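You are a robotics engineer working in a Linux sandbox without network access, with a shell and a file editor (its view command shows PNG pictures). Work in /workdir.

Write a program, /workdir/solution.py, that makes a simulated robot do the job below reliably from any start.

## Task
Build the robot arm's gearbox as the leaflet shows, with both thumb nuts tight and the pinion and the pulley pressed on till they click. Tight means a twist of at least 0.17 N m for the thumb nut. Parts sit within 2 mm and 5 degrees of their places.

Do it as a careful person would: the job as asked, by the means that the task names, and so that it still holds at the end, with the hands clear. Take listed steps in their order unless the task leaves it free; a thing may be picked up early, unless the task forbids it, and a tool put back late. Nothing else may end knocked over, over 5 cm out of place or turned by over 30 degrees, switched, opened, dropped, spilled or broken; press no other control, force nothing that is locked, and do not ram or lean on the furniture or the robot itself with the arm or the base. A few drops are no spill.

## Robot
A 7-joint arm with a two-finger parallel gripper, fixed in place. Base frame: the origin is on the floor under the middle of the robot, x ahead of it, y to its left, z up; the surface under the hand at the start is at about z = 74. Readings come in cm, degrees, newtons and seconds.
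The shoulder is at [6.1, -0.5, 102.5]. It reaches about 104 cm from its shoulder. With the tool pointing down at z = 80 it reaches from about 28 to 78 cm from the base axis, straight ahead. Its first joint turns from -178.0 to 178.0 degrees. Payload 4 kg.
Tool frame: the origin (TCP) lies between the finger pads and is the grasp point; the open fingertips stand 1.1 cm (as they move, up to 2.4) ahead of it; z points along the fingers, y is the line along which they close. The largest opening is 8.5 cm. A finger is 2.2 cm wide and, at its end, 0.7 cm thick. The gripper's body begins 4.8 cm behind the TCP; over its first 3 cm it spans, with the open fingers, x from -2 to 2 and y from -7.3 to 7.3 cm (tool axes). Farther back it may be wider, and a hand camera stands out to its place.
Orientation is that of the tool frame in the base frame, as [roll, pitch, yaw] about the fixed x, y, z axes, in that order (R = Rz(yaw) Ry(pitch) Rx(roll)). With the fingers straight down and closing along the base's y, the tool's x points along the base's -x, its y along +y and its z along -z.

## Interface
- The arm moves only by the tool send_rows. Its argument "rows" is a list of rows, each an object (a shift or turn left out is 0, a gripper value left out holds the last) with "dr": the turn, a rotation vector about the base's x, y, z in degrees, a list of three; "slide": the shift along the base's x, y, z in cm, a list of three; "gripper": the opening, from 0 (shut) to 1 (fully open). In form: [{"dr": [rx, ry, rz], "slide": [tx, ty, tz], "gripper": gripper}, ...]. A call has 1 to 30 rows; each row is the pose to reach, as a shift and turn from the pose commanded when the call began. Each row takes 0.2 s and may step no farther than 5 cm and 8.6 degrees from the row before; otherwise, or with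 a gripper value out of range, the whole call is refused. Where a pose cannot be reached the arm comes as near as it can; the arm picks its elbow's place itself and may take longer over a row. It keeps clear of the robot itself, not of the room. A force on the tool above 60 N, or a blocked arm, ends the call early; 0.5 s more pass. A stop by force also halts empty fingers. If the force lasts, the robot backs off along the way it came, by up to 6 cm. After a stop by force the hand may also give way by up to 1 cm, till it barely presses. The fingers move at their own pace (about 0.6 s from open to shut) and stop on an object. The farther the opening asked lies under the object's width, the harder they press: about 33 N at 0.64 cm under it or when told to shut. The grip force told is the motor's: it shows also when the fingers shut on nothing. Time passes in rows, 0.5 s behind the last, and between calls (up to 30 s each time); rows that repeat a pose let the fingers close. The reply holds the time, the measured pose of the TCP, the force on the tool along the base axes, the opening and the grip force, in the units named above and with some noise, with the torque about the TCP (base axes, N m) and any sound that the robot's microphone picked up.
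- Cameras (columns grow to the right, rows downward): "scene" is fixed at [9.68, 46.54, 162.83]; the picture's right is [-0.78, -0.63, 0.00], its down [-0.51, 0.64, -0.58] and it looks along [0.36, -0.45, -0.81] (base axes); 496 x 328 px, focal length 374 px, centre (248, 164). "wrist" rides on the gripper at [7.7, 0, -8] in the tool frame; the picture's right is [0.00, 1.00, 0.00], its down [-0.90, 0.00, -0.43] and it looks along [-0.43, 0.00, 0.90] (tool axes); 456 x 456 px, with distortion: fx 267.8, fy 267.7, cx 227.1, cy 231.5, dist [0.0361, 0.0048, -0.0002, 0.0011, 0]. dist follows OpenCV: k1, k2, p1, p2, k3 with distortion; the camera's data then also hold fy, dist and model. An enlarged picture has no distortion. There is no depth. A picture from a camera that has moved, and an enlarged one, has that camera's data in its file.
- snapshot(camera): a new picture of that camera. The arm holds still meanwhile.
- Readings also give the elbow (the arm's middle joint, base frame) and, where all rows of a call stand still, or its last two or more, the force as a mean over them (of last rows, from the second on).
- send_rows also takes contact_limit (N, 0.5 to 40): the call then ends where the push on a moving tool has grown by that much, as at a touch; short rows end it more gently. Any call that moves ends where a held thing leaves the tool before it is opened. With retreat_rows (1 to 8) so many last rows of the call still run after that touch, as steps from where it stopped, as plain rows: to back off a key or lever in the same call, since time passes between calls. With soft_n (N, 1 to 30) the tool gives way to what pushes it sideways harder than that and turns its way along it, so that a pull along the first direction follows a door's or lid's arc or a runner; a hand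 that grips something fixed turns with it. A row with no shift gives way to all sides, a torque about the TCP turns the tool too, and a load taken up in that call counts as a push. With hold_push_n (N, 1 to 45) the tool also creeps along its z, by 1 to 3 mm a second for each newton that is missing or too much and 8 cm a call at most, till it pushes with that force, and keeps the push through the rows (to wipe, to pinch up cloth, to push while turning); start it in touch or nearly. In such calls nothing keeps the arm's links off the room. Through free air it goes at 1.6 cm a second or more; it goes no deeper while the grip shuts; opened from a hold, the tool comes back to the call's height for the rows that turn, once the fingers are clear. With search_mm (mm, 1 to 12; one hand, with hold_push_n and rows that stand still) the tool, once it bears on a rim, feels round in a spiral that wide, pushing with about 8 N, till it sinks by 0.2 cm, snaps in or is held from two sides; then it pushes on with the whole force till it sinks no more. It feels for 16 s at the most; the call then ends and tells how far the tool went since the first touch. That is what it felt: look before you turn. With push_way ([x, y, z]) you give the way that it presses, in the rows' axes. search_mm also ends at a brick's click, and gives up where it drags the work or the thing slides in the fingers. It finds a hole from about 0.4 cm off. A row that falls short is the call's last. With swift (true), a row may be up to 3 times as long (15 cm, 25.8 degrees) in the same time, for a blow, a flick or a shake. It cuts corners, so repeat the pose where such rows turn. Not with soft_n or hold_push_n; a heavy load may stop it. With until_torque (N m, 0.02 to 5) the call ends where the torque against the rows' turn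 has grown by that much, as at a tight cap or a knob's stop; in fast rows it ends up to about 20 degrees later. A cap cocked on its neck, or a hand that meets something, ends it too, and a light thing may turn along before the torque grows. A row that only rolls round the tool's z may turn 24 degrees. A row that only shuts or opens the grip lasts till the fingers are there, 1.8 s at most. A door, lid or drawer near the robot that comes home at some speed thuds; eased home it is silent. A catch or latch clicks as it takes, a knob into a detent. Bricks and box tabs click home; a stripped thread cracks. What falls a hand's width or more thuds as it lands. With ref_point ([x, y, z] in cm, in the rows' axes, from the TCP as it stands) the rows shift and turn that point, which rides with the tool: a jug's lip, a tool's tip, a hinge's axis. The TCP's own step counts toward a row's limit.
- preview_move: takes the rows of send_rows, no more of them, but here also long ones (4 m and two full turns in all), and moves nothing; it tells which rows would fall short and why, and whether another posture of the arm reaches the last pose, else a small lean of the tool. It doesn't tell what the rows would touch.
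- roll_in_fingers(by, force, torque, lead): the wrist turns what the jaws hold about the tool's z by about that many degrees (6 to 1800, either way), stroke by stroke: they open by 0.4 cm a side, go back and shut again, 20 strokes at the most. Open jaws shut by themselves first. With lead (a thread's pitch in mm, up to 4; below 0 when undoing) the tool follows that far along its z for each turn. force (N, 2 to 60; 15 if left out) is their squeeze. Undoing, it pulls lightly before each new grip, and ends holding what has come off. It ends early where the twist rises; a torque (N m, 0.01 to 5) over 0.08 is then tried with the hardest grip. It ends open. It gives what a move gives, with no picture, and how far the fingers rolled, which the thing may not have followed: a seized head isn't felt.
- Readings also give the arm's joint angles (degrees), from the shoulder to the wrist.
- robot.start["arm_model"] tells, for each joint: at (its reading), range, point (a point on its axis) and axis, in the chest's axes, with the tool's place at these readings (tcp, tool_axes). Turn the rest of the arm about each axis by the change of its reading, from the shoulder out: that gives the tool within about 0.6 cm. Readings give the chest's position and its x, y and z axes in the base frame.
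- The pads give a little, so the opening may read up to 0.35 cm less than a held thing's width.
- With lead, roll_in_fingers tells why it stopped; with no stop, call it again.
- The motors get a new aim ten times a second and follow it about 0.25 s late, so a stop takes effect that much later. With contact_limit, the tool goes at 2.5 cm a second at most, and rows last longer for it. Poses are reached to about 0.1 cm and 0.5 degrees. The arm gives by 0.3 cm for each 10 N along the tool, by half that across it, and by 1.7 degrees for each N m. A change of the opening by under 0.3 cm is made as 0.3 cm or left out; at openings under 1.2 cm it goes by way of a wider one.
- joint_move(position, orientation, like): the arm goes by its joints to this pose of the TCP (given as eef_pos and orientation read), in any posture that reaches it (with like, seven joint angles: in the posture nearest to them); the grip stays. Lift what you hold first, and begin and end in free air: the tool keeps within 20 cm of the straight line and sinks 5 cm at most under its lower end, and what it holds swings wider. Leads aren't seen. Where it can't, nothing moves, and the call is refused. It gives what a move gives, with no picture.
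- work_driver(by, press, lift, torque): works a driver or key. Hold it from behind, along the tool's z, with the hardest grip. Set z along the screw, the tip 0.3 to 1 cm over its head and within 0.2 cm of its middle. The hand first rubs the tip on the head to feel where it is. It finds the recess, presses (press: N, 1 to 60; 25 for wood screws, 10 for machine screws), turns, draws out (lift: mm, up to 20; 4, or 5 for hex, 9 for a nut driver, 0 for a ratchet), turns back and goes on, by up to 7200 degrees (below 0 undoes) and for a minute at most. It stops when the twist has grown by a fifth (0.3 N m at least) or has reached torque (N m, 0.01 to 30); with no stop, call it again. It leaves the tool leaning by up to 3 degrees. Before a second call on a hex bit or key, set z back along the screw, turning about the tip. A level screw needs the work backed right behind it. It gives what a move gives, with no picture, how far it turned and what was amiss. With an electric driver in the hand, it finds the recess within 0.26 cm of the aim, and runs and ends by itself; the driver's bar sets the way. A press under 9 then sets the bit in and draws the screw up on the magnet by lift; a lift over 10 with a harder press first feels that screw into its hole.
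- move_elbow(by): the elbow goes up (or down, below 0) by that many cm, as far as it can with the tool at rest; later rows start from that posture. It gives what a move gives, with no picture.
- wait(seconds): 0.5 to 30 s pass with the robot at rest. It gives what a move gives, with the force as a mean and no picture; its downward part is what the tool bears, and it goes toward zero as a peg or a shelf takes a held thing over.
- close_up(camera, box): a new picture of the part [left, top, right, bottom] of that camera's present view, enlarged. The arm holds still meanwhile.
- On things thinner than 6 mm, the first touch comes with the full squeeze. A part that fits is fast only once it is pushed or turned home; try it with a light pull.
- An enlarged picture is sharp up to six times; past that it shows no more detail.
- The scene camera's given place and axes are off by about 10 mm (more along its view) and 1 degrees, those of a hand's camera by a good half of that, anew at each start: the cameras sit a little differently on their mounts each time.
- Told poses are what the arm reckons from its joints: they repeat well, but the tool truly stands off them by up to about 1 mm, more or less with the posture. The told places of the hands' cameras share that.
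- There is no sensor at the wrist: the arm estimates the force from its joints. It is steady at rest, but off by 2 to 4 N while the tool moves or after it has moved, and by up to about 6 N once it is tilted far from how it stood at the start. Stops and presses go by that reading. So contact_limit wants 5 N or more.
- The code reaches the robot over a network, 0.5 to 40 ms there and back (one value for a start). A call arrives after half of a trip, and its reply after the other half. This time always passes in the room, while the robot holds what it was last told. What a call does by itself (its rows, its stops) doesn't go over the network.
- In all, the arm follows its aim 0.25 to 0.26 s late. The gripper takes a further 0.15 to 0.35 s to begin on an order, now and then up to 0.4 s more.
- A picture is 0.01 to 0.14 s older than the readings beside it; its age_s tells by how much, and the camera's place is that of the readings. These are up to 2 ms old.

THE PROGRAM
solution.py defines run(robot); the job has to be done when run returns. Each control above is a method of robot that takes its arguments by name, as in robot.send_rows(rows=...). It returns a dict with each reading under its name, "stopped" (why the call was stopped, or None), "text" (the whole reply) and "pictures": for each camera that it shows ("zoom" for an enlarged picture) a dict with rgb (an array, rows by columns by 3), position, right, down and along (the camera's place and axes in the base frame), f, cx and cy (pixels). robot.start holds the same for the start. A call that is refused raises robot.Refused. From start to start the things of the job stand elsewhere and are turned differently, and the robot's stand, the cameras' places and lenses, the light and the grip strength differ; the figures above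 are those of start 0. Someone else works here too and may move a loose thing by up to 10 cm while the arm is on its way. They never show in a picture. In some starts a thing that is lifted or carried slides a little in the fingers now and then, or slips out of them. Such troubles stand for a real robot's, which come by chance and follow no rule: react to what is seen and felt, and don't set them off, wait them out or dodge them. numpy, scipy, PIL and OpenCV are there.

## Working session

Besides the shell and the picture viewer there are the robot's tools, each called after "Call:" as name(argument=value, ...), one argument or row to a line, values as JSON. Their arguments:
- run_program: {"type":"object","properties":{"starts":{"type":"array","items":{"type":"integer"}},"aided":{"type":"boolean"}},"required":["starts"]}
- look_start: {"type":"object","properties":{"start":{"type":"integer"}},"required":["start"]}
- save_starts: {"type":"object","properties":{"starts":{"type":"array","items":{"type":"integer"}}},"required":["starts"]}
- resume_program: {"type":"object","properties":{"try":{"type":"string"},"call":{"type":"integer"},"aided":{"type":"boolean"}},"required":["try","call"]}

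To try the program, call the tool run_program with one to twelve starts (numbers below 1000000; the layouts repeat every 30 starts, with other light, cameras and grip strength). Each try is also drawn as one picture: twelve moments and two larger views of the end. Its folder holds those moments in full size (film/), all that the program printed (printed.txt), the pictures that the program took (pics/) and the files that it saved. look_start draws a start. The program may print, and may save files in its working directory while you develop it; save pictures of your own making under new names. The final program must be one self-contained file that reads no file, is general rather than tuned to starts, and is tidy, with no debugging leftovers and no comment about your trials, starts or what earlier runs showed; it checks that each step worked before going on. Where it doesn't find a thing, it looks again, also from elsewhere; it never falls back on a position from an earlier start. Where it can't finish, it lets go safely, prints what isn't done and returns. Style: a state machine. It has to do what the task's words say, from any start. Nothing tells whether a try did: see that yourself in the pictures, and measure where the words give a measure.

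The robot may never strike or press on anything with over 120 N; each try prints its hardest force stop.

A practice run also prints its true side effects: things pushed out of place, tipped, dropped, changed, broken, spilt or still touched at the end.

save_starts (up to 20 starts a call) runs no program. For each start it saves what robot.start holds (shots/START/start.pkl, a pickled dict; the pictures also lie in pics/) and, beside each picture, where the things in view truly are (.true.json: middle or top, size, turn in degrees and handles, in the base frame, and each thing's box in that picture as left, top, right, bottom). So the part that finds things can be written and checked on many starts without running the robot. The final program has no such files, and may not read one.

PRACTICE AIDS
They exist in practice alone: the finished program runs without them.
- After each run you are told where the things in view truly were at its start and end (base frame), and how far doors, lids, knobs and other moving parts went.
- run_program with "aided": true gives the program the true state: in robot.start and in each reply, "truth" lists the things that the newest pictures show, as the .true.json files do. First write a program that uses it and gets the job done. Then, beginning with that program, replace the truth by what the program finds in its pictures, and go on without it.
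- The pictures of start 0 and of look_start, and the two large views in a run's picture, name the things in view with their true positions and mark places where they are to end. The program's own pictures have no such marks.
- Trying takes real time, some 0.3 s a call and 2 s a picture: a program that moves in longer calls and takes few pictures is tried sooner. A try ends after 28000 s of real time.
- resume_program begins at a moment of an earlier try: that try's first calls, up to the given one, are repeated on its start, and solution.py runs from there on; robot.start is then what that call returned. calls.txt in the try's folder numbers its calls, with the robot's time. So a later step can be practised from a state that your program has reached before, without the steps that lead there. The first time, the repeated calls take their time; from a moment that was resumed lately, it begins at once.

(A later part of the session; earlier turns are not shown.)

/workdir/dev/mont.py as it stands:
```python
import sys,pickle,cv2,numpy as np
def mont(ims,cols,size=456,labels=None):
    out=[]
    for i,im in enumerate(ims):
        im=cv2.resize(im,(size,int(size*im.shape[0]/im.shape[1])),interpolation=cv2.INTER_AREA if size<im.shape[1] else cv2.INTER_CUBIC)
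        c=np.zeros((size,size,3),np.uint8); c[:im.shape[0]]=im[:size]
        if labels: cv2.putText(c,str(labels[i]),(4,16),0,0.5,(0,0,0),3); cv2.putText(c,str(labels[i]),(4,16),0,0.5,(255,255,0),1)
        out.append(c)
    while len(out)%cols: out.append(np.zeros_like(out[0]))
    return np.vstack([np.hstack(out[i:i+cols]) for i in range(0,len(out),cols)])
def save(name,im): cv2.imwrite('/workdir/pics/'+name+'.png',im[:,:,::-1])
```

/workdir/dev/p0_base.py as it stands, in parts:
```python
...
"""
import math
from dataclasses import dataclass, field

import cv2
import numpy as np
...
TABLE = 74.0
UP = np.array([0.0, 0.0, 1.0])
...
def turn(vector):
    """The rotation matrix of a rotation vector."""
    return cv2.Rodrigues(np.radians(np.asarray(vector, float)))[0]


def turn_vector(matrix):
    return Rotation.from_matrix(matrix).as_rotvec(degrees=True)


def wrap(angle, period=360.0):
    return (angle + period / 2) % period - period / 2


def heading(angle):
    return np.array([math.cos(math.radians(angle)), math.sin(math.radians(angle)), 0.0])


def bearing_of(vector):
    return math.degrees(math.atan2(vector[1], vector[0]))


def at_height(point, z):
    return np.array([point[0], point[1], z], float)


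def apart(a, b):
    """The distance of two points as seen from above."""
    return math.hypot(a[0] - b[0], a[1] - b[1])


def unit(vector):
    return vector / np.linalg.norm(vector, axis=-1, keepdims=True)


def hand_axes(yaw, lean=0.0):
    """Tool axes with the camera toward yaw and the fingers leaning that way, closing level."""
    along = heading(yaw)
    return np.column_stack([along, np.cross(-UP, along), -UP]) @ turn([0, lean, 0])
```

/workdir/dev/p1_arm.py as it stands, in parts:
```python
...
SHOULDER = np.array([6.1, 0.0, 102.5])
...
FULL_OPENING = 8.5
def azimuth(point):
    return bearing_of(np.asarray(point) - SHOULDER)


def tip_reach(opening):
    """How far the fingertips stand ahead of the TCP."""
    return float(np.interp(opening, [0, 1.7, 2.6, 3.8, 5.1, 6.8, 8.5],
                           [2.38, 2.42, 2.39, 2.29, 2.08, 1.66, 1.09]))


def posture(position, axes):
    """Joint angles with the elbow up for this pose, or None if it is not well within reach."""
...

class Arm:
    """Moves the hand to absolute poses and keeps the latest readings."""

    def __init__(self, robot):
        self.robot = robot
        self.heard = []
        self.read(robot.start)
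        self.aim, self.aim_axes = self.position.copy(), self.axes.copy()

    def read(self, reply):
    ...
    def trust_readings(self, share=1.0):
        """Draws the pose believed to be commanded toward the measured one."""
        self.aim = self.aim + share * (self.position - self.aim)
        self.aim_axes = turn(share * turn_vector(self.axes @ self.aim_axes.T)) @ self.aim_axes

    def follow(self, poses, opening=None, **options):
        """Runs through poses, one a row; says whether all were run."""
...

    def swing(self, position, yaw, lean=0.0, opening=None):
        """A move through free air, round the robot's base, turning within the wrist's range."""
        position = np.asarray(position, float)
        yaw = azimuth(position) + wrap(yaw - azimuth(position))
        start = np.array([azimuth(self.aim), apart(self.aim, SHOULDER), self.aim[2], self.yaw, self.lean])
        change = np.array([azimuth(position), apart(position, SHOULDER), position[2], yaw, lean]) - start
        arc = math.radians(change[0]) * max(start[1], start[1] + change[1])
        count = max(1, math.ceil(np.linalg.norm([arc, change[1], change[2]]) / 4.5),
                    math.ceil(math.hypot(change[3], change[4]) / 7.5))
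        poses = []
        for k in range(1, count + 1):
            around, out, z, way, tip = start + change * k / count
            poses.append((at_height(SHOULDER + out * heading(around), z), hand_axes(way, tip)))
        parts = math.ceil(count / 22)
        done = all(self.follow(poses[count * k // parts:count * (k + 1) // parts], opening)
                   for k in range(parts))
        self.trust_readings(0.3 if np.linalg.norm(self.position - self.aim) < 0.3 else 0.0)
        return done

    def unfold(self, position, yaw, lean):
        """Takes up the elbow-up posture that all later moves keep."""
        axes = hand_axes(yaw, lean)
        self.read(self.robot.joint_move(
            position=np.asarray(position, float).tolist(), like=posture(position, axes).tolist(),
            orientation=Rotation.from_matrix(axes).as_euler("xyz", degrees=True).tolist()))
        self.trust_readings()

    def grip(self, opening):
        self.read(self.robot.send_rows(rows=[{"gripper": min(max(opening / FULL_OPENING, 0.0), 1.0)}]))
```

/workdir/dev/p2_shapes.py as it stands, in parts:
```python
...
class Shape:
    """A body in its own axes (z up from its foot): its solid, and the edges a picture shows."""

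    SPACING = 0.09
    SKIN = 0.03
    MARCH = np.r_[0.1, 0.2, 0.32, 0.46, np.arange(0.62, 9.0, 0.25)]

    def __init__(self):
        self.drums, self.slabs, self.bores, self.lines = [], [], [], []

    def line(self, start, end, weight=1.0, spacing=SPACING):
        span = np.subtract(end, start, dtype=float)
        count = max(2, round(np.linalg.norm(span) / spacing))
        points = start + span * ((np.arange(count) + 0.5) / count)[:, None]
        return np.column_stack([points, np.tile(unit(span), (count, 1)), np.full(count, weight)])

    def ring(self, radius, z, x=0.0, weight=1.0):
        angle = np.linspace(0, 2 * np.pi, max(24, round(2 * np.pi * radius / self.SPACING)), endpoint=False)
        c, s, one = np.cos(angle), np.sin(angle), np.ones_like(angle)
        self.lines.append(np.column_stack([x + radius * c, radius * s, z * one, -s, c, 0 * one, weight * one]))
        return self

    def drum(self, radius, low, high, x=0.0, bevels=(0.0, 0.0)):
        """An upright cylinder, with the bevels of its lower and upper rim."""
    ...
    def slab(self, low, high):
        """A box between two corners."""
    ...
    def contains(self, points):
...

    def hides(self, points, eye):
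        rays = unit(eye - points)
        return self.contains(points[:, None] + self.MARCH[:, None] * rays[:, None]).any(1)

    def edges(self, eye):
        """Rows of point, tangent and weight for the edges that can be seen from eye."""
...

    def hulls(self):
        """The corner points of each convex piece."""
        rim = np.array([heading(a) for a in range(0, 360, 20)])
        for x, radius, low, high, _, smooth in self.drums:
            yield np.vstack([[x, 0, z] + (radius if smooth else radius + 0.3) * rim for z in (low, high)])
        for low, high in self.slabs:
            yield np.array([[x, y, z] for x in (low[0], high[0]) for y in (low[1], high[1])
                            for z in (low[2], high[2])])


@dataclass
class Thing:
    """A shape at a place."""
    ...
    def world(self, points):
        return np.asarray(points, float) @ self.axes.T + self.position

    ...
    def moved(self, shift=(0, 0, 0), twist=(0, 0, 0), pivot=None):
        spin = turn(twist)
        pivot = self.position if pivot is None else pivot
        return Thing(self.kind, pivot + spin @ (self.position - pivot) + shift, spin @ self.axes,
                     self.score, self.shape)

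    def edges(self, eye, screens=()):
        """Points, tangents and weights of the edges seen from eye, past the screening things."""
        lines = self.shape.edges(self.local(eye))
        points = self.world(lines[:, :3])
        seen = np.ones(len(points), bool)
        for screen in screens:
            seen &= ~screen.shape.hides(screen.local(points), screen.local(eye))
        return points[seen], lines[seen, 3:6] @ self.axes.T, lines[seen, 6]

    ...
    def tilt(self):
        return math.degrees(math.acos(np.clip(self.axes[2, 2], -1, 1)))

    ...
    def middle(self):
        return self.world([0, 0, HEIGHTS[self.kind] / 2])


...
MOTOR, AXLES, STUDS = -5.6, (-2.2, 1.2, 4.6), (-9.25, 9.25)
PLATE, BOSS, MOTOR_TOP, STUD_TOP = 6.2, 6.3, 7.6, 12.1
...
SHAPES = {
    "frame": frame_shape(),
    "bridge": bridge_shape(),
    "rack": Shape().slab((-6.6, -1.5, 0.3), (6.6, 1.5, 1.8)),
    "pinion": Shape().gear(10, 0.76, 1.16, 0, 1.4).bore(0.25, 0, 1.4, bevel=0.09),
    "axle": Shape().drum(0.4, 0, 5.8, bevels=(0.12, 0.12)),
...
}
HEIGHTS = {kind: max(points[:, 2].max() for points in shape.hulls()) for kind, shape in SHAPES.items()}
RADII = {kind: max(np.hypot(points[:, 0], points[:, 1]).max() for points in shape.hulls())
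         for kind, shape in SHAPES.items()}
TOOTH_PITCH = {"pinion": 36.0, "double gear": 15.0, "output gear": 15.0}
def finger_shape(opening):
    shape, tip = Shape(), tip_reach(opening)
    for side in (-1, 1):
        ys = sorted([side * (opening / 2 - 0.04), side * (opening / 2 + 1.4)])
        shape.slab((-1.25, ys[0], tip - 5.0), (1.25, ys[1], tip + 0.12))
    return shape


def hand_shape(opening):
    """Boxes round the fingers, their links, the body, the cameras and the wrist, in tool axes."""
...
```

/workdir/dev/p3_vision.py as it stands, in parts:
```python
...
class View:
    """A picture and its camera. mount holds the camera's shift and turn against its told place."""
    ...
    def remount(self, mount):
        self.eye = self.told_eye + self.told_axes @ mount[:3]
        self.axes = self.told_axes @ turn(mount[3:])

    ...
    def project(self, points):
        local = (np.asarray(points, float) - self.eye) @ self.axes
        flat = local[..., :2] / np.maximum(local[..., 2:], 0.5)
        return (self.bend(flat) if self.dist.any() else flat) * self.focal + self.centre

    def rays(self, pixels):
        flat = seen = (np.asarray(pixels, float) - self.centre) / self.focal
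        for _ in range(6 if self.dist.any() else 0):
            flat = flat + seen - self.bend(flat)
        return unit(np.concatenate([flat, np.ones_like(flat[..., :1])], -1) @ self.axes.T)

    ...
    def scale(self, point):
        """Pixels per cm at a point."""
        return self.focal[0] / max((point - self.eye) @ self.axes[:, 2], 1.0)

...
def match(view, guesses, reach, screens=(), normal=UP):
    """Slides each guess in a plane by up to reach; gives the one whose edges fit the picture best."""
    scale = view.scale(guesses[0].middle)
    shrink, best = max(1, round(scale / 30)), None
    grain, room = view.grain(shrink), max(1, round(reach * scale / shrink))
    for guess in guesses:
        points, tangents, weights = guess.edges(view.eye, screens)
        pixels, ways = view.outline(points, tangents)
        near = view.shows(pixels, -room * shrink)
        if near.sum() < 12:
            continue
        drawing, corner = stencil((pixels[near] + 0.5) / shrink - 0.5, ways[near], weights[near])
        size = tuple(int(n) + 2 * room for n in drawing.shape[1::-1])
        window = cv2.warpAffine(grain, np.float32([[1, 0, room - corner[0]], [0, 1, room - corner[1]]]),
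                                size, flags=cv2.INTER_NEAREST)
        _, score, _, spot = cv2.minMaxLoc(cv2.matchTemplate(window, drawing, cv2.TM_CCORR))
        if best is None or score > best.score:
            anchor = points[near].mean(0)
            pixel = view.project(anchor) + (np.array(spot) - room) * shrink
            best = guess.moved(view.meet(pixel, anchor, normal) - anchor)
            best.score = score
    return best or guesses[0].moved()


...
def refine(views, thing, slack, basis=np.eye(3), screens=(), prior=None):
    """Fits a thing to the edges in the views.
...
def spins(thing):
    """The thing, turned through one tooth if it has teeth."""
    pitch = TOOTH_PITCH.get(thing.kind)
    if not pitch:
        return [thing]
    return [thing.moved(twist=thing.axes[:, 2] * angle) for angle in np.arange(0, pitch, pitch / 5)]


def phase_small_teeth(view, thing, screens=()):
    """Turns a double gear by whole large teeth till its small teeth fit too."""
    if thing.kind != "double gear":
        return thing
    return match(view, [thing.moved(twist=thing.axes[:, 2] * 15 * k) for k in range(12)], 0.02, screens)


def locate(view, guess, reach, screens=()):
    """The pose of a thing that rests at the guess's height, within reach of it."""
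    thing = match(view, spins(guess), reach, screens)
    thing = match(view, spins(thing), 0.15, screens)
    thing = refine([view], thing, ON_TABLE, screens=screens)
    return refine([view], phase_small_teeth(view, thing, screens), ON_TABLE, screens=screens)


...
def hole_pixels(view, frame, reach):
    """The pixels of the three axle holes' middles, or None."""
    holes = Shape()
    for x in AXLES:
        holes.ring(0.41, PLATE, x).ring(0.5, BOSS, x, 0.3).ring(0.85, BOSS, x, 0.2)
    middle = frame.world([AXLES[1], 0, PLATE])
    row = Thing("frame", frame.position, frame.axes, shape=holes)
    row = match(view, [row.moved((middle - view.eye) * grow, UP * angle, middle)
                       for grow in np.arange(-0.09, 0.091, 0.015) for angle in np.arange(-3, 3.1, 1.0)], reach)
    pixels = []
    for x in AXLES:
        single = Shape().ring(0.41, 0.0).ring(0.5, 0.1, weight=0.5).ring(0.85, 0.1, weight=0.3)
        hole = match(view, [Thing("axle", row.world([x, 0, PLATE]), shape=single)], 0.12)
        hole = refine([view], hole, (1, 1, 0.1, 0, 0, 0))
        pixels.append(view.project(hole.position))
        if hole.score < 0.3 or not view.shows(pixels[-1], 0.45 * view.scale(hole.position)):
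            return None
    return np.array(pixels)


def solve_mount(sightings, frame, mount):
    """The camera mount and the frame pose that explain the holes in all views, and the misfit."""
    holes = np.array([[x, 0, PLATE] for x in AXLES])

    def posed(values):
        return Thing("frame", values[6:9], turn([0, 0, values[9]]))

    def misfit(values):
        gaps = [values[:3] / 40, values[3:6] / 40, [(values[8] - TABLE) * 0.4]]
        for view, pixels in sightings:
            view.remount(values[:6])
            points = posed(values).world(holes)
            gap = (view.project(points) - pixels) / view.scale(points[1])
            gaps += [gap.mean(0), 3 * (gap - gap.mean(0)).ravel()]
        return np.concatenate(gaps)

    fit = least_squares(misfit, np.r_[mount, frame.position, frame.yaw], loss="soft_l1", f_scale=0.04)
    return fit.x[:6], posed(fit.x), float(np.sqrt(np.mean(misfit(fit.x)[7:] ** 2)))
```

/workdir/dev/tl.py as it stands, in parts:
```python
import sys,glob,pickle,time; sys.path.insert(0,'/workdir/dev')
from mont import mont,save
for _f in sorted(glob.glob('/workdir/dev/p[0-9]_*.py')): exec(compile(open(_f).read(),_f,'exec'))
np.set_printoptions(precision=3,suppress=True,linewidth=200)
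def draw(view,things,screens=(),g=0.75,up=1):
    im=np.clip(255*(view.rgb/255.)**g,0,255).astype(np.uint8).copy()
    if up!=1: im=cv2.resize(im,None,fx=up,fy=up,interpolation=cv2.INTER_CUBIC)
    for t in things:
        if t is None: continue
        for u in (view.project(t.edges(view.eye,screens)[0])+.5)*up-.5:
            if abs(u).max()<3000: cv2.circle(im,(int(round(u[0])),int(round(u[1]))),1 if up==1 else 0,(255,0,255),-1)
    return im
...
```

```bash
cd /workdir/dev; python -c "
from tl import *
L,T,S=pickle.load(open('/workdir/runs/008_start4/log.pkl','rb'))
for t in T: print(t)
print(L[0][2])
print({k:v for k,v in L[0][1].items() if k!='rgb'})
C=pickle.load(open('cal.pkl','rb'))
for k in C: print(k,C[k])
"
```

```text
{'name': 'gearbox frame', 'centre': [56.9, 3.8, 80.0], 'size': [21.6, 8.0, 12.1], 'yaw': -2.0, 'tilt': 0, 'foot_top_z': [74.0, 86.1]}
{'name': 'steel axle', 'centre': [61.8, -4.1, 77.3], 'size': [0.8, 0.8, 5.8], 'yaw': -90.0, 'tilt': 0, 'foot_top_z': [74.4, 80.2]}
{'name': 'steel axle', 'centre': [61.8, -8.5, 77.3], 'size': [0.8, 0.8, 5.8], 'yaw': -90.0, 'tilt': 0, 'foot_top_z': [74.4, 80.2]}
{'name': 'steel axle', 'centre': [61.9, -12.9, 77.3], 'size': [0.8, 0.8, 5.8], 'yaw': -90.0, 'tilt': 0, 'foot_top_z': [74.4, 80.2]}
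{'name': 'double gear', 'centre': [48.7, 20.7, 75.1], 'size': [5.1, 5.1, 2.3], 'yaw': -61.0, 'tilt': 0, 'foot_top_z': [74.0, 76.3]}
{'name': 'double gear', 'centre': [53.9, 31.3, 75.1], 'size': [5.1, 5.1, 2.3], 'yaw': -106.0, 'tilt': 0, 'foot_top_z': [74.0, 76.3]}
{'name': 'output gear', 'centre': [59.5, 40.8, 76.0], 'size': [5.1, 5.1, 4.0], 'yaw': 156.0, 'tilt': 0, 'foot_top_z': [74.0, 78.0]}
{'name': 'short spacer', 'centre': [66.3, 15.7, 74.6], 'size': [1.4, 1.3, 1.2], 'yaw': 30.0, 'tilt': 0, 'foot_top_z': [74.0, 75.2]}
{'name': 'short spacer', 'centre': [71.7, -24.7, 74.6], 'size': [1.4, 1.3, 1.2], 'yaw': 134.0, 'tilt': 0, 'foot_top_z': [74.0, 75.2]}
{'name': 'long spacer', 'centre': [70.9, -32.4, 75.2], 'size': [1.4, 1.3, 2.4], 'yaw': 149.0, 'tilt': 0, 'foot_top_z': [74.0, 76.4]}
{'name': 'pillar', 'centre': [49.4, -15.5, 75.8], 'size': [1.7, 1.6, 3.7], 'yaw': 142.0, 'tilt': 0, 'foot_top_z': [74.0, 77.7]}
{'name': 'pillar', 'centre': [51.1, -6.7, 75.8], 'size': [1.7, 1.6, 3.7], 'yaw': -53.0, 'tilt': 0, 'foot_top_z': [74.0, 77.7]}
{'name': 'gearbox bridge', 'centre': [72.6, 6.6, 74.5], 'size': [20.8, 4.8, 1.0], 'yaw': -91.0, 'tilt': 0, 'foot_top_z': [74.0, 75.0]}
{'name': 'ball bearing', 'centre': [60.7, 14.3, 74.5], 'size': [3.5, 3.5, 1.0], 'yaw': 26.0, 'tilt': 0, 'foot_top_z': [74.0, 75.0]}
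{'name': 'motor pinion', 'centre': [84.9, 28.6, 74.7], 'size': [2.4, 2.3, 1.4], 'yaw': -69.0, 'tilt': 0, 'foot_top_z': [74.0, 75.4]}
{'name': 'thumb nut', 'centre': [46.8, -4.4, 74.7], 'size': [2.2, 2.2, 1.4], 'yaw': -162.0, 'tilt': 0, 'foot_top_z': [74.0, 75.4]}
{'stopped': None, 'text': 'clock: 7.8\neef_pos: [39.03, -14.64, 110.02]\norientation: [179.9, -10.9, -23.9]\nforce: [2.3, -2.0, -1.2]\nmoment: [0.36, 0.22, -0.06]\nwidth: 8.53\nfinger_force: 0.0\njoint angles: [-21.5, -1.3, 2.5, 98.8, 0.1, 71.6, 0.1]\nelbow: [4.9, -0.2, 144.51]\nchest position: [-0.02, 0.02, 102.48]\nchest axes: [[1.0, 0.0, 0.0], [0.0, 1.0, 0.0], [0.0, 0.0, 1.0]]', 'clock': 7.8, 'eef_pos': [39.03, -14.64, 110.02], 'orientation': [179.9, -10.9, -23.9], 'force': [2.3, -2.0, -1.2], 'moment': [0.36, 0.22, -0.06], 'width': 8.53, 'finger_force': 0.0, 'joint angles': [-21.5, -1.3, 2.5, 98.8, 0.1, 71.6, 0.1], 'elbow': [4.9, -0.2, 144.51], 'chest position': [-0.02, 0.02, 102.48], 'chest axes': [[1.0, 0.0, 0.0], [0.0, 1.0, 0.0], [0.0, 0.0, 1.0]], 'truth': [{'name': 'gearbox frame', 'centre': [56.9, 3.8, 80.0], 'size': [21.6, 8.0, 12.1], 'yaw': -2.0, 'tilt': 0, 'foot_top_z': [74.0, 86.1]}, {'name': 'steel axle', 'centre': [61.8, -4.1, 77.3], 'size': [0.8, 0.8, 5.8], 'yaw': -90.0, 'tilt': 0, 'foot_top_z': [74.4, 80.2]}, {'name': 'steel axle', 'centre': [61.8, -8.5, 77.3], 'size': [0.8, 0.8, 5.8], 'yaw': -90.0, 'tilt': 0, 'foot_top_z': [74.4, 80.2]}, {'name': 'steel axle', 'centre': [61.9, -12.9, 77.3], 'size': [0.8, 0.8, 5.8], 'yaw': -90.0, 'tilt': 0, 'foot_top_z': [74.4, 80.2]}, {'name': 'double gear', 'centre': [48.7, 20.7, 75.1], 'size': [5.1, 5.1, 2.3], 'yaw': -61.0, 'tilt': 0, 'foot_top_z': [74.0, 76.3]}, {'name': 'double gear', 'centre': [53.9, 31.3, 75.1], 'size': [5.1, 5.1, 2.3], 'yaw': -106.0, 'tilt':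 0, 'foot_top_z': [74.0, 76.3]}, {'name': 'output gear', 'centre': [59.5, 40.8, 76.0], 'size': [5.1, 5.1, 4.0], 'yaw': 156.0, 'tilt': 0, 'foot_top_z': [74.0, 78.0]}, {'name': 'short spacer', 'centre': [66.3, 15.7, 74.6], 'size': [1.4, 1.3, 1.2], 'yaw': 30.0, 'tilt': 0, 'foot_top_z': [74.0, 75.2]}, {'name': 'short spacer', 'centre': [71.7, -24.7, 74.6], 'size': [1.4, 1.3, 1.2], 'yaw': 134.0, 'tilt': 0, 'foot_top_z': [74.0, 75.2]}, {'name': 'long spacer', 'centre': [70.9, -32.4, 75.2], 'size': [1.4, 1.3, 2.4], 'yaw': 149.0, 'tilt': 0, 'foot_top_z': [74.0, 76.4]}, {'name': 'pillar', 'centre': [49.4, -15.5, 75.8], 'size': [1.7, 1.6, 3.7], 'yaw': 142.0, 'tilt': 0, 'foot_top_z': [74.0, 77.7]}, {'name': 'pillar', 'centre': [51.1, -6.7, 75.8], 'size': [1.7, 1.6, 3.7], 'yaw': -53.0, 'tilt': 0, 'foot_top_z': [74.0, 77.7]}, {'name': 'gearbox bridge', 'centre': [72.6, 6.6, 74.5], 'size': [20.8, 4.8, 1.0], 'yaw': -91.0, 'tilt': 0, 'foot_top_z': [74.0, 75.0]}, {'name': 'ball bearing', 'centre': [60.7, 14.3, 74.5], 'size': [3.5, 3.5, 1.0], 'yaw': 26.0, 'tilt': 0, 'foot_top_z': [74.0, 75.0]}, {'name': 'motor pinion', 'centre': [84.9, 28.6, 74.7], 'size': [2.4, 2.3, 1.4], 'yaw': -69.0, 'tilt': 0, 'foot_top_z': [74.0, 75.4]}, {'name': 'thumb nut', 'centre': [46.8, -4.4, 74.7], 'size': [2.2, 2.2, 1.4], 'yaw': -162.0, 'tilt': 0, 'foot_top_z': [74.0, 75.4]}], 'pictures': {}}
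{'position': array([ 44.5 , -17.06, 119.35]), 'right': array([-0.407, -0.913,  0.002]), 'down': array([-0.884,  0.394,  0.252]), 'along': array([-0.231,  0.101, -0.968]), 'f': 267.8, 'cx': 227.1, 'cy': 231.5, 'fy': 267.7, 'dist': array([ 0.036,  0.005, -0.   ,  0.001,  0.   ]), 'model': 'radial', 'age_s': 0.096}
4 (array([-0.167, -0.186,  0.881,  0.12 ,  0.09 ,  0.718]), array([56.817,  3.816, 73.947]), -2.440636151279483)
8 (array([-0.588,  0.15 , -1.038,  0.478,  0.345, -0.035]), array([48.432, 35.315, 74.058]), 176.28697483432575)
9 (array([ 0.081, -0.061,  0.502,  0.475, -0.616,  0.129]), array([52.568, 13.058, 74.029]), -90.036285586486)
10 (array([ 0.056, -0.185, -0.274,  0.18 , -0.304,  0.959]), array([60.167,  8.502, 73.965]), 88.2255826505806)
15 (array([-0.324, -0.22 ,  0.015, -0.022, -0.626,  0.176]), array([45.268,  8.434, 73.991]), -165.5522512901098)
17 (array([0.19 , 0.166, 1.01 , 0.077, 0.132, 0.242]), array([43.535, 10.883, 74.047]), 171.07706663662728)
```

```bash
cd /workdir/dev; 
sed -i 's/^import math$/import copy\nimport math/' p0_base.py
cat > p4_eyes.py <<'EOF'

class Eyes:
    """The wrist camera."""

    def __init__(self, robot, arm):
        self.robot, self.arm = robot, arm
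        self.mount = np.zeros(6)
        self.lens = View(robot.start["pictures"]["wrist"], self.mount)
        self.place = (self.lens.told_eye - arm.position) @ arm.axes
        self.tilt = arm.axes.T @ self.lens.told_axes

    def expect(self, position, axes):
        """The camera as it would stand at a pose of the tool."""
        view = copy.copy(self.lens)
        view.told_eye, view.told_axes = position + axes @ self.place, axes @ self.tilt
        view.remount(self.mount)
        return view

    def hand(self, view, opening):
        """The fingers, where they stood for a picture."""
        axes = view.told_axes @ self.tilt.T
        return Thing("fingers", view.told_eye - axes @ self.place, axes, shape=finger_shape(opening))

    def snapshot(self):
        return View(self.robot.snapshot(camera="wrist")["pictures"]["wrist"], self.mount)

    def zoom(self, point, span):
        """An enlarged picture, span wide at the point."""
        view = self.expect(self.arm.position, self.arm.axes)
        half = np.clip(view.scale(point) * span / 2, view.size.min() / 12, view.size.min() / 2 - 1)
        middle = np.clip(view.project(point), half, view.size - 1 - half)
        reply = self.robot.close_up(camera="wrist", box=np.r_[middle - half, middle + half].tolist())
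        return View(reply["pictures"]["zoom"], self.mount)

    def calibrate(self, frame, room):
        """Learns how the camera sits from the frame's holes, seen from all round; gives the frame."""
        sightings, frame = [], frame.moved([0, 0, TABLE - frame.position[2]])
        for way, height, lean, back, aside in (
                (0, 22, 0, 0, 0), (-20, 15, 0, 2, 11), (20, 15, 0, 2, -11), (135, 10, 0, 2, 0),
                (70, 28, 0, -4, 0), (0, 13, 15, 2, 0), (-30, 13, -18, 2, 0), (-60, 10, 0, 2, 0),
                (-135, 14, 0, 1, 0)):
            holes = frame.world([AXLES[1], 0, PLATE])
            yaw = azimuth(holes) + way
            place = holes + height * UP - back * heading(yaw) + aside * heading(yaw + 90)
            if not room.travel(self.arm, place, yaw, lean, FULL_OPENING):
                continue
            view = self.zoom(holes, 13.0)
            pixels = hole_pixels(view, frame, 2.5)
            if pixels is not None:
                sightings.append((view, pixels))
        while len(sightings) >= 5:
            mount, fitted, misfits = solve_mount(sightings, frame, self.mount)
            note("mount", mount, fitted.position, fitted.yaw, misfits)  # DBG
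            if misfits.max() < 0.15:
                self.mount = mount
                return fitted
            del sightings[misfits.argmax()]
        return None

EOF
python - <<'EOF'
s=open('p3_vision.py').read()
s=s.replace('''    return fit.x[:6], posed(fit.x), float(np.sqrt(np.mean(misfit(fit.x)[7:] ** 2)))''','''    return fit.x[:6], posed(fit.x), np.abs(misfit(fit.x)[7:]).reshape(len(sightings), -1).max(1)''')
s=s.replace("explain the holes in all views, and the misfit.","explain the holes in all views, and each view's misfit.")
open('p3_vision.py','w').write(s)
s=open('p2_shapes.py').read()
s=s.replace('''    def hulls(self):
        """The corner points of each convex piece."""''','''    @cached_property
    def cloud(self):
        """Points all over the outside."""
        points = []
        for x, radius, low, high, _, smooth in self.drums:
            rim = np.array([heading(a) for a in range(0, 360, 15 if radius > 1.2 else 45)])
            points += [[x, 0, z] + (radius if smooth else radius + 0.3) * share * rim
                       for z in np.linspace(low, high, math.ceil(high - low) + 1) for share in (0.5, 1.0)]
        for low, high in self.slabs:
            grid = np.meshgrid(*[np.linspace(a, b, math.ceil((b - a) / 0.7) + 1) for a, b in zip(low, high)])
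            points.append(np.column_stack([axis.ravel() for axis in grid]))
        return np.vstack(points)

    def hulls(self):
        """The corner points of each convex piece."""''')
open('p2_shapes.py','w').write(s)
s=open('p0_base.py').read()
s=s.replace("from dataclasses import dataclass, field\n","from dataclasses import dataclass, field\nfrom functools import cached_property\n")
open('p0_base.py','w').write(s)
s=open('p1_arm.py').read()
old=s[s.index('    def swing(self'):s.index('    def unfold(')]
new='''    def swing(self, position, yaw, lean=0.0, opening=None):
        """A move through free air, round the robot's base, turning within the wrist's range."""
        poses = arc((self.aim, self.yaw, self.lean), (position, yaw, lean))
        parts = math.ceil(len(poses) / 22)
        done = all(self.follow(poses[len(poses) * k // parts:len(poses) * (k + 1) // parts], opening)
                   for k in range(parts))
        self.trust_readings(0.3 if np.linalg.norm(self.position - self.aim) < 0.3 else 0.0)
        return done

'''
s=s.replace(old,new)
s=s.replace('''class Arm:
''','''def arc(start, end):
    """The poses between two stations (position, yaw, lean), on a way round the robot's base."""
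    first, last = (np.array([azimuth(point), apart(point, SHOULDER), point[2], yaw, lean])
                   for point, yaw, lean in (start, end))
    last[3] = last[0] + wrap(last[3] - last[0])
    change = last - first
    length = np.linalg.norm([math.radians(change[0]) * max(first[1], last[1]), change[1], change[2]])
    count = max(1, math.ceil(length / 4.5), math.ceil(math.hypot(change[3], change[4]) / 7.5))
    stations = first + change * np.linspace(0, 1, count + 1)[1:, None]
    return [(at_height(SHOULDER + out * heading(around), z), hand_axes(yaw, lean))
            for around, out, z, yaw, lean in stations]


class Arm:
''')
open('p1_arm.py','w').write(s)
EOF
cat > p5_room.py <<'EOF'

# ---------------------------------------------------------------- room to move

CARRY_HEIGHT = TABLE + 14.0


class Room:
    """What is known to stand on the table, and ways for the hand that keep clear of it."""

    def __init__(self):
        self.things = []
        self.walls = np.zeros((0, 3))

    def obstacles(self, without=()):
        """Rows of point and the berth that it is given."""
        clouds = [thing.world(thing.shape.cloud) for thing in self.things
                  if not any(thing is other for other in without)]
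        points = np.vstack(clouds + [self.walls])
        return np.column_stack([points, np.arange(len(points)) >= len(points) - len(self.walls)])

    @staticmethod
    def clearance(obstacles, body, position, axes):
        """How near the boxes of a body come to the obstacles, up to 3 cm."""
        local, nearest = (obstacles[:, :3] - position) @ axes, 3.0
        low, high = np.array(body.slabs).transpose(1, 0, 2)
        near = ((local > low.min(0) - 4) & (local < high.max(0) + 4)).all(1)
        if near.any():
            local = local[near, None]
            gaps = np.linalg.norm(np.maximum(np.maximum(low - local, local - high), 0), axis=2).min(1)
            nearest = min(nearest, (gaps - obstacles[near, 3]).min())
        return nearest

    def travel(self, arm, position, yaw, lean, opening=None, load=None):
        """Goes up, over everything and down to a station. load is what is held, in tool axes."""
        body = hand_shape(arm.width if opening is None else max(arm.width, opening))
        if load is not None:
            body.slab(load.world(load.shape.cloud).min(0), load.world(load.shape.cloud).max(0))
        corners, obstacles = np.vstack(list(body.hulls())), self.obstacles()
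        start, end = (arm.aim, arm.yaw, arm.lean), (np.asarray(position, float), yaw, lean)
        if posture(end[0], hand_axes(yaw, lean)) is None:
            return False
        level = CARRY_HEIGHT - min((corners @ hand_axes(0, tip)[2]).min() for tip in (arm.lean, lean))
        for rise, inside in ((0, 99), (0, 58), (0, 50), (6, 50), (12, 45), (0, 40)):
            stations = [start]
            for point, way, tip in (start, end):
                out = min(apart(point, SHOULDER), inside)
                stations.append((at_height(SHOULDER + out * heading(azimuth(point)),
                                           max(point[2], level + rise)), way, tip))
            above = [(at_height(point, max(point[2], level)), way, tip) for point, way, tip in (start, end)]
            stations = [start, above[0], stations[1], stations[2], above[1], end]
            legs = [arc(a, b) for a, b in zip(stations, stations[1:])]
            if all(self.clearance(obstacles, body, *pose) > 0.5 for leg in legs[1:4] for pose in leg[:-1]):
                return arm.swing(stations[1:], opening)
        return False

EOF
python - <<'EOF'
s=open('p1_arm.py').read()
old=s[s.index('    def swing(self'):s.index('    def unfold(')]
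new='''    def swing(self, stations, opening=None):
        """A move through free air, by way of stations (position, yaw, lean)."""
        poses, start = [], (self.aim, self.yaw, self.lean)
        for end in stations:
            if np.linalg.norm(end[0] - start[0]) + abs(wrap(end[1] - start[1])) + abs(end[2] - start[2]) > 0.5:
                poses += arc(start, end)
                poses.append(poses[-1])
                start = (end[0], azimuth(end[0]) + wrap(end[1] - azimuth(end[0])), end[2])
        poses[-1:] = [(end[0], hand_axes(*end[1:]))]
        parts = math.ceil(len(poses) / 24)
        done = all(self.follow(poses[len(poses) * k // parts:len(poses) * (k + 1) // parts], opening)
                   for k in range(parts))
        self.trust_readings(0.3 if np.linalg.norm(self.position - self.aim) < 0.3 else 0.0)
        return done

'''
s=s.replace(old,new)
open('p1_arm.py','w').write(s)
EOF
cat > dbg.py <<'EOF'


# ---- DBG
import os, time, traceback
np.set_printoptions(precision=2, suppress=True, linewidth=200)
_LOG = open('log.txt', 'w') if not globals().get('OFFLINE') else None
_CALLS = [0]
TRUTH = {}
def note(*a):
    s = ' '.join(('%.2f' % x) if isinstance(x, (float, np.floating)) else str(x) for x in a)
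    if _LOG: _LOG.write('[%d] %s\n' % (_CALLS[0], s)); _LOG.flush()
    else: print(s)
def sketch(tag, view, things, screens=()):
    if not _LOG: return
    im = np.clip(255 * (view.rgb / 255.) ** 0.8, 0, 255).astype(np.uint8).copy()
    for t in things:
        if t is None: continue
        for u in view.project(t.edges(view.eye, screens)[0]):
            if abs(u).max() < 3000: cv2.circle(im, (int(round(u[0])), int(round(u[1]))), 1, (255, 0, 255), -1)
    cv2.imwrite('s%03d_%s.jpg' % (_CALLS[0], tag.replace(' ', '_')), im[:, :, ::-1])
class Spy:
    def __init__(self, robot):
        self._r = robot; self.start = robot.start; self.Refused = robot.Refused; self._truth(robot.start)
        self._f = open('replies.txt', 'w')
    def _truth(self, r):
        self.truth = r.get('truth') or []
        for t in self.truth: TRUTH[(t['name'], tuple(t['centre']))] = t
    def __getattr__(self, name):
        f = getattr(self._r, name)
        def call(**k):
            _CALLS[0] += 1
            r = f(**k); self._truth(r)
            short = {a: (b if a != 'rows' else (len(b), {c: np.round(d, 2).tolist() for c, d in b[-1].items()})) for a, b in k.items()}
            lines = [l for l in r['text'].split('\n') if not l.startswith(('chest', 'elbow'))]
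            self._f.write('[%d] %s %s\n    %s\n' % (_CALLS[0], name, short, ' | '.join(lines))); self._f.flush()
            return r
        return call
KIND = {'motor pinion': 'pinion', 'steel axle': 'axle', 'ball bearing': 'bearing', 'belt pulley': 'pulley', 'gearbox frame': 'frame', 'gearbox bridge': 'bridge', 'axle rack': 'rack'}
EOF
cat > build.sh <<'EOF'
#!/bin/bash
# build.sh [extra.py] : debug build;  build.sh final : tidy build
cd /workdir/dev
if [ "$1" = final ]; then cat p[0-9]_*.py | grep -v '# DBG' > ../solution.py
else cat p[0-9]_*.py dbg.py $@ > ../solution.py; fi
python -m py_compile ../solution.py && wc -l ../solution.py
EOF
chmod +x build.sh
cat > tl.py <<'EOF'
import sys,glob,pickle,time,json; sys.path.insert(0,'/workdir/dev')
from mont import mont,save
OFFLINE=True
for _f in sorted(glob.glob('/workdir/dev/p[0-9]_*.py'))+['/workdir/dev/dbg.py']: exec(compile(open(_f).read(),_f,'exec'))
np.set_printoptions(precision=3,suppress=True,linewidth=200)
def draw(view,things,screens=(),g=0.75,up=1):
    im=np.clip(255*(view.rgb/255.)**g,0,255).astype(np.uint8).copy()
    if up!=1: im=cv2.resize(im,None,fx=up,fy=up,interpolation=cv2.INTER_CUBIC)
    for t in things:
        if t is None: continue
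        for u in (view.project(t.edges(view.eye,screens)[0])+.5)*up-.5:
            if abs(u).max()<3000: cv2.circle(im,(int(round(u[0])),int(round(u[1]))),1 if up==1 else 0,(255,0,255),-1)
    return im
def loadpic(run,n):
    f=[x for x in glob.glob(f'/workdir/runs/{run}/pics/{n:03d}_*.png') if 'scene' not in x][0]
    p=json.load(open(f[:-4]+'.json')); p['rgb']=cv2.imread(f)[:,:,::-1].copy(); return p
EOF
python -c "
import glob,json
for s in range(20):
    T={}
    for f in glob.glob(f'/workdir/shots/{s}/pics/*.true.json'):
        d=json.load(open(f)); d=d if isinstance(d,list) else d.get('things',d)
        for t in d: T[(t['name'],tuple(t['centre']))]=t
    print(s,len(T),end='; ')
"; ls /workdir/shots/0/pics; cat /workdir/runs/008_start4/pics/003_wrist.json
```

```text
0 16; 1 16; 2 16; 3 16; 4 16; 5 16; 6 16; 7 16; 8 16; 9 16; 10 16; 11 16; 12 16; 13 16; 14 16; 15 16; 16 16; 17 16; 18 16; 19 16; 000_scene.json
000_scene.png
000_scene.true.json
000_wrist.json
000_wrist.png
000_wrist.true.json
{"position": [44.5, -17.06, 119.35], "right": [-0.4073, -0.9133, 0.0015], "down": [-0.8837, 0.3944, 0.2521], "along": [-0.2308, 0.1014, -0.9677], "f": 267.8, "cx": 227.1, "cy": 231.5, "fy": 267.7, "dist": [0.0361, 0.0048, -0.0002, 0.0011, 0], "model": "radial", "age_s": 0.096}
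```

```bash
cd /workdir/dev; 
python - <<'EOF'
s=open('p2_shapes.py').read()
s=s.replace('''        self.drums, self.slabs, self.bores, self.lines = [], [], [], []
''','''        self.drums, self.slabs, self.bores, self.lines = [], [], [], []
        self.last_eye, self.last_edges = np.full(3, np.inf), None
''')
old=s[s.index('    def hides(self'):s.index('    @cached_property\n    def cloud')]
new='''    @cached_property
    def ball(self):
        """The middle and the radius of a ball that holds the shape."""
        points = np.vstack(list(self.hulls()) or [np.zeros(3)])
        middle = (points.min(0) + points.max(0)) / 2
        return middle, np.linalg.norm(points - middle, axis=1).max() + 0.05

    def hides(self, points, eye):
        rays, (middle, radius) = unit(eye - points), self.ball
        nearest = ((middle - points) * rays).sum(1)
        hidden = np.linalg.norm(points + nearest[:, None] * rays - middle, axis=1) < radius
        steps = np.maximum(nearest[hidden] - radius, 0)[:, None] + self.MARCH[self.MARCH < 2 * radius]
        hidden[hidden] = self.contains(points[hidden, None] + steps[..., None] * rays[hidden, None]).any(1)
        return hidden

    def edges(self, eye):
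        """Rows of point, tangent and weight for the edges that can be seen from eye."""
        if np.linalg.norm(eye - self.last_eye) > 0.25:
            self.last_eye, self.last_edges = eye, self.trace(eye)
        return self.last_edges

    def trace(self, eye):
        lines = list(self.lines)
        for x, radius, low, high, bevels, smooth in self.drums:
            if smooth and high - low > 0.5 and apart(eye, (x, 0)) > 0.12 * abs(eye[2]) + radius:
                way = bearing_of(eye - [x, 0, 0])
                spread = math.degrees(math.acos(radius / apart(eye, (x, 0))))
                spacing = self.SPACING / (apart(eye, (x, 0)) / np.linalg.norm(eye - [x, 0, high]))
                for side in (-1, 1):
                    foot = [x, 0, 0] + radius * heading(way + side * spread)
                    lines.append(self.line(at_height(foot, low + bevels[0]),
                                           at_height(foot, high - bevels[1]), 1.0, spacing))
        lines = np.vstack(lines)
        return lines[~self.hides(lines[:, :3], eye)]

'''
s=s.replace(old,new)
s=s.replace("np.arange(0.62, 9.0, 0.25)]","np.arange(0.62, 20.0, 0.25)]")
s=s.replace('''@dataclass
class Thing:''','''class Assembly(Shape):
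    """Several things as one shape."""

    def __init__(self, members):
        super().__init__()
        self.members = list(members)

    def hides(self, points, eye):
        return np.any([thing.shape.hides(thing.local(points), thing.local(eye)) for thing in self.members], 0)

    def trace(self, eye):
        return np.vstack([np.column_stack(thing.edges(eye, [other for other in self.members if other is not thing]))
                          for thing in self.members])

    def hulls(self):
        return [points for thing in self.members for points in thing.hulls()]

    @cached_property
    def cloud(self):
        return np.vstack([thing.world(thing.shape.cloud) for thing in self.members])


@dataclass(eq=False)
class Thing:''')
s=s.replace('''    def edges(self, eye, screens=()):''','''    def relative_to(self, other):
        return Thing(self.kind, other.local(self.position), other.axes.T @ self.axes, self.score, self.shape)

    def carried_by(self, other):
        """The inverse of relative_to."""
        return Thing(self.kind, other.world(self.position), other.axes @ self.axes, self.score, self.shape)

    def edges(self, eye, screens=()):''')
s=s.replace("        return self.world([0, 0, HEIGHTS[self.kind] / 2])","        return self.world(self.shape.ball[0])")
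s=s.replace('''    "rack": Shape()''','''    "hole": Shape().ring(0.41, -0.1).ring(0.5, 0.0, weight=0.5).ring(0.85, 0.0, weight=0.3),
    "shaft": Shape().drum(0.25, BOSS - MOTOR_TOP, 0, bevels=(0, 0.07)),
    "stud": Shape().drum(0.3, -1.2, 0, bevels=(0, 0.1)),
    "rack": Shape()''')
s=s.replace('''HEIGHTS = {kind: max(points[:, 2].max() for points in shape.hulls()) for kind, shape in SHAPES.items()}
RADII = {kind: max(np.hypot(points[:, 0], points[:, 1]).max() for points in shape.hulls())
         for kind, shape in SHAPES.items()}''','''HEIGHTS = {kind: shape.cloud[:, 2].max() for kind, shape in SHAPES.items() if kind != "hole"}
RADII = {kind: np.hypot(*SHAPES[kind].cloud[:, :2].T).max() for kind in HEIGHTS}''')
open('p2_shapes.py','w').write(s)
s=open('p3_vision.py').read()
s=s.replace('''        single = Shape().ring(0.41, 0.0).ring(0.5, 0.1, weight=0.5).ring(0.85, 0.1, weight=0.3)
        hole = match(view, [Thing("axle", row.world([x, 0, PLATE]), shape=single)], 0.12)
        hole = refine([view], hole, (1, 1, 0.1, 0, 0, 0))
        pixels.append(view.project(hole.position))
''','''        hole = match(view, [Thing("hole", row.world([x, 0, BOSS]))], 0.12)
        hole = refine([view], hole, (1, 1, 0.1, 0, 0, 0))
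        pixels.append(view.project(hole.world([0, 0, PLATE - BOSS])))
''')
s=s.replace('''    scale = view.scale(guesses[0].middle)
''','''    scale = view.scale(guesses[0].middle)
''')
open('p3_vision.py','w').write(s)
s=open('p5_room.py').read()
s=s.replace('''for thing in self.things
                  if not any(thing is other for other in without)]''','''for thing in self.things if thing not in without]''')
open('p5_room.py','w').write(s)
EOF
cat > m1.py <<'EOF'

AXLE_FOOT = 5.0
AXLE_TOP = AXLE_FOOT + 5.8
@dataclass
class Step:
    name: str
    kind: str
    x: float
    seat: float
    peg: str
    entry: float
    drop: float = 0.0
    meets: str = None
    finish: str = None

STEPS = [
    Step("pinion", "pinion", MOTOR, BOSS, "shaft", MOTOR_TOP, finish="press"),
    Step("axle 1", "axle", AXLES[0], AXLE_FOOT, "hole", BOSS),
    Step("axle 2", "axle", AXLES[1], AXLE_FOOT, "hole", BOSS),
    Step("axle 3", "axle", AXLES[2], AXLE_FOOT, "hole", BOSS),
    Step("gear 1", "double gear", AXLES[0], BOSS, "axle 1", AXLE_TOP, meets="pinion"),
    Step("spacer 2", "short spacer", AXLES[1], BOSS, "axle 2", AXLE_TOP, drop=0.9),
    Step("spacer 3", "long spacer", AXLES[2], BOSS, "axle 3", AXLE_TOP),
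    Step("gear 2", "double gear", AXLES[1], BOSS + 1.2, "axle 2", AXLE_TOP, meets="gear 1"),
    Step("spacer 1", "short spacer", AXLES[0], BOSS + 2.3, "axle 1", AXLE_TOP),
    Step("output gear", "output gear", AXLES[2], BOSS + 2.4, "axle 3", AXLE_TOP, meets="gear 2"),
    Step("pillar 1", "pillar", STUDS[0], PLATE, "stud", STUD_TOP),
    Step("pillar 2", "pillar", STUDS[1], PLATE, "stud", STUD_TOP),
    Step("bridge", "bridge", 0.0, PLATE + 3.7, "studs", STUD_TOP),
    Step("nut 1", "thumb nut", STUDS[0], PLATE + 4.7, "stud", STUD_TOP, finish="screw"),
    Step("nut 2", "thumb nut", STUDS[1], PLATE + 4.7, "stud", STUD_TOP, finish="screw"),
    Step("bearing", "bearing", AXLES[2], PLATE + 4.2, "output gear", BOSS + 5.1),
    Step("pulley", "pulley", AXLES[2], BOSS + 5.2, "output gear", BOSS + 6.4, finish="press"),
]
GRIPS = {"pinion": (0.3, 2.2), "axle": (2.8, 0.8), "double gear": (1.25, 2.2), "output gear": (1.3, 1.64),
         "short spacer": (0.3, 1.4), "long spacer": (0.9, 1.4), "pillar": (1.7, 1.7), "bridge": (0.25, 4.8),
         "thumb nut": (0.45, 2.16), "bearing": (0.5, 3.5), "pulley": (0.25, 3.4)}

class Job:
    def __init__(self, robot):
        self.robot = robot; self.arm = Arm(robot); self.eyes = Eyes(robot, self.arm); self.room = Room()
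        self.fitted = {}
    def truth_survey(self):
        for x in (0, 124, 248):
            for y in (0, 164): self.robot.close_up(camera='scene', box=[x, y, x + 247, y + 163])
        self.arm.unfold(at_height(SHOULDER + 40 * heading(0), 108), 0, 10)
        for t in list(TRUTH.values()):
            k = KIND.get(t['name'], t['name'])
            if k in SHAPES and k not in ('hole', 'shaft', 'stud') and not any(o.kind == k and apart(o.position, t['centre']) < 1 for o in self.room.things):
                self.room.things.append(Thing(k, at_height(t['centre'], t['foot_top_z'][0]), turn([0, 0, t['yaw']])))
        note([(t.kind, t.position) for t in self.room.things])
        frame = [t for t in self.room.things if t.kind == 'frame'][0]
        self.gearbox = frame
        self.set_gearbox(self.eyes.calibrate(frame, self.room))
        note('frame', self.gearbox.position, self.gearbox.yaw, 'true', frame.position, frame.yaw)
    def set_gearbox(self, pose):
        self.room.things.remove(self.gearbox)
        self.gearbox = Thing("frame", pose.position, pose.axes, shape=Assembly([Thing("frame", np.zeros(3)), *self.fitted.values()]))
        self.room.things.append(self.gearbox)
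    def plan_grasp(self, part):
        tip, width = GRIPS[part.kind]; opening = width + 1.4
        obstacles, body, best = self.room.obstacles([part]), hand_shape(opening), None
        position = part.world([0, 0, tip]) + UP * tip_reach(width)
        if part.kind == 'bridge': yaws = part.yaw + np.array([0, 180])
        elif part.kind in ('pinion', 'double gear'): yaws = part.yaw + np.arange(0, 360, 36)
        else: yaws = np.arange(0, 360, 10)
        for yaw in yaws:
            axes = hand_axes(yaw)
            if posture(position, axes) is None or posture(at_height(position, 94), axes) is None: continue
            merit = min(self.room.clearance(obstacles, body, position, axes), 1.5) - abs(wrap(yaw - azimuth(position))) / 300
            if best is None or merit > best[0]: best = (merit, position, yaw, opening)
        return best
    def settle(self, position, axes, lever):
        arm = self.arm; offset = np.zeros(3); twist = np.zeros(3)
        for k in range(3):
            arm.line(position + offset, turn(twist) @ axes)
            miss = position + axes @ lever - arm.position - arm.axes @ lever
            note('   settle', miss, turn_vector(axes @ arm.axes.T))
            if np.linalg.norm(miss[:2]) < 0.035: break
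            offset = offset + miss
    def do(self, step):
        arm, eyes, room = self.arm, self.eyes, self.room
        note('=====', step.name)
        part = min([t for t in room.things if t.kind == step.kind], key=lambda t: apart(t.position, self.gearbox.position))
        tip, width = GRIPS[part.kind]
        _, position, yaw, opening = self.plan_grasp(part)
        assert room.travel(arm, at_height(position, part.position[2] + HEIGHTS[part.kind] + 7), yaw, 0, opening)
        view = eyes.zoom(part.middle, 2 * part.shape.ball[1] + 3); hand = eyes.hand(view, arm.width)
        seen = locate(view, part, 1.5, [hand]); sketch('look', view, [seen], [hand])
        note('look', seen.position - part.position, seen.score, seen.yaw)
        part.position, part.axes = seen.position, seen.axes
        merit, position, yaw, opening = self.plan_grasp(part)
        arm.swing([(at_height(position, part.position[2] + HEIGHTS[part.kind] + 3.5), yaw, 0)])
        arm.line(position, step=0.4, contact_limit=10)
        note('down', merit, arm.position - position, arm.stopped)
        arm.grip(0); note('width', arm.width, arm.force)
        span = 2 * part.shape.ball[1] + 1
        view = eyes.zoom(part.middle, span); hand = eyes.hand(view, arm.width)
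        held = match(view, spins(part), 0.3, [hand])
        held = refine([view], held, (0.5, 0.5, 0.02, 0.2, 0.3, 10), hand.axes, [hand]); sketch('grip', view, [held], [hand])
        free = refine([view], held, (0.5, 0.5, 0.5, 3, 3, 10), hand.axes, [hand]).relative_to(hand)
        load = held.relative_to(hand)
        note('grip', load.position, held.tilt, held.score, 'free', free.position, turn_vector(free.axes @ load.axes.T))
        room.things.remove(part)
        arm.line(arm.aim + UP * 3.5, step=1.0)
        goal = self.gearbox.world([step.x, 0, step.seat])
        yaw = self.gearbox.yaw
        if part.kind == 'bridge': yaw += 0 if load.axes[0, 0] > 0 else 180
        elif abs(wrap(yaw - azimuth(goal))) > 90: yaw += 180
        top = self.gearbox.position[2] + step.entry
        back = max(0, RADII[part.kind] + 0.9 - (CARRY_HEIGHT - top) * 0.5) * heading(yaw)
        if part.kind == 'bridge': back = 3.5 * heading(yaw + 90)
        assert room.travel(arm, at_height(goal - back, CARRY_HEIGHT + load.position[2]), yaw, 0, load=load)
        now = Thing('fingers', arm.position, arm.axes, shape=Shape())
        view = eyes.zoom(load.carried_by(now).middle, span); hand = eyes.hand(view, arm.width)
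        held = refine([view], load.carried_by(hand), (0.5, 0.5, 0.02, 0.2, 0.3, 10), hand.axes, [hand]); sketch('held', view, [held], [hand])
        free = refine([view], held, (0.5, 0.5, 0.5, 3, 3, 10), hand.axes, [hand]).relative_to(hand)
        load = held.relative_to(hand)
        note('held', load.position, held.tilt, held.score, 'free', free.position, turn_vector(free.axes @ load.axes.T), arm.width)
        x = step.x if part.kind != 'bridge' else STUDS[1] * np.sign(heading(yaw) @ self.gearbox.axes[:, 0])
        view = eyes.zoom(self.gearbox.world([x, 0, step.entry]), 7 if part.kind != 'bridge' else 12)
        box = refine([view], match(view, [self.gearbox], 0.5, [hand, held]), (0.5, 0.5, 0, 0, 0, 0.1), screens=[hand, held])
        peg = (self.fitted[step.peg] if step.peg in self.fitted else Thing(step.peg.rstrip('s'), [x, 0, step.entry])).carried_by(box)
        others = [t.carried_by(box) for n, t in self.fitted.items() if n != step.peg]
        fit = refine([view], peg, (0.1, 0.1, 0, 0, 0, 0), screens=[hand, held, *others]); sketch('peg', view, [box], [hand, held])
        note('box', self.gearbox.local(box.position), box.yaw - self.gearbox.yaw, box.score, 'peg', (fit.position - peg.position) @ box.axes, fit.score)
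        self.set_gearbox(box)
        spin = 0.0
        if step.meets:
            mate = self.fitted[step.meets].carried_by(box)
            spin = wrap(box.yaw + 180 + (0.5 - (mate.yaw - box.yaw) / 36) * 15 - held.yaw, 15)
        if part.kind == 'bridge': spin = wrap(box.yaw - held.yaw); fit = box
        axes = turn(UP * spin) @ arm.axes
        above = at_height(fit.position, top + 0.8) + (arm.position - hand.position)
        note('spin', spin)
        arm.line(at_height(above, CARRY_HEIGHT) - axes @ load.position, axes)
        self.settle(above - axes @ load.position, axes, load.position)
        depth = step.entry + 0.8 - step.seat - step.drop + (0.3 if not step.drop else 0)
        arm.line(arm.aim - UP * depth, step=0.15, contact_limit=6)
        foot = lambda: box.local(arm.position + arm.axes @ load.position)
        note('insert', foot(), 'seat', step.seat, arm.force, bool(arm.stopped))
        if step.finish == 'press':
            for n in (20, 40):
                arm.read(self.robot.send_rows(rows=[{}] * 10, hold_push_n=n)); note('press', n, foot(), arm.force, arm.reply['text'][-200:])
        if step.finish == 'screw':
            for k in range(4):
                arm.read(self.robot.roll_in_fingers(by=1800, force=15, torque=0.25, lead=1.0)); note('roll', foot(), arm.force, arm.stopped)
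                if arm.stopped: break
        arm.grip(opening); note('open', foot(), arm.force)
        arm.line(arm.aim + UP * 2, step=0.5); arm.trust_readings()
        arm.line(at_height(arm.aim, CARRY_HEIGHT + 2.5), hand_axes(yaw), opening=5 if opening < 5 else 8)
        placed = Thing(part.kind, [step.x, 0, step.seat], box.axes.T @ turn(UP * spin) @ held.axes)
        placed = Thing(part.kind, placed.position, turn(UP * placed.yaw)).carried_by(box)
        view = eyes.zoom(placed.middle, span + 3); hand = eyes.hand(view, arm.width)
        box = refine([view], self.gearbox, (0.1, 0.1, 0, 0, 0, 0.1), screens=[hand, placed])
        seen = match(view, [t.moved(UP * z) for t in spins(placed) for z in np.arange(-0.5, 2, 0.125)], 0.03, [hand, box])
        seen = refine([view], seen, (0.02, 0.02, 1, 1, 1, 10), screens=[hand, box], prior=placed)
        seen = phase_small_teeth(view, seen, [hand, box]); sketch('check', view, [seen], [hand, box])
        local = seen.relative_to(box)
        note('check', local.position - [step.x, 0, step.seat], local.tilt, seen.score, wrap(seen.yaw - placed.yaw, 36))
        note('truth', [(t['name'], box.local(t['centre']), t['foot_top_z'], t['tilt']) for t in self.robot.truth if KIND.get(t['name'], t['name']) == part.kind and apart(t['centre'], goal) < 1.5])
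        self.fitted[step.name] = Thing(part.kind, [step.x, 0, step.seat], turn(UP * local.yaw)); self.set_gearbox(box)

def run(robot):
    robot = Spy(robot); job = Job(robot)
    try:
        job.truth_survey()
        for step in STEPS[:5]: job.do(step)
    except Exception: note(traceback.format_exc()); print('crash')
EOF
./build.sh m1.py
```

```text
1106 ../solution.py
```

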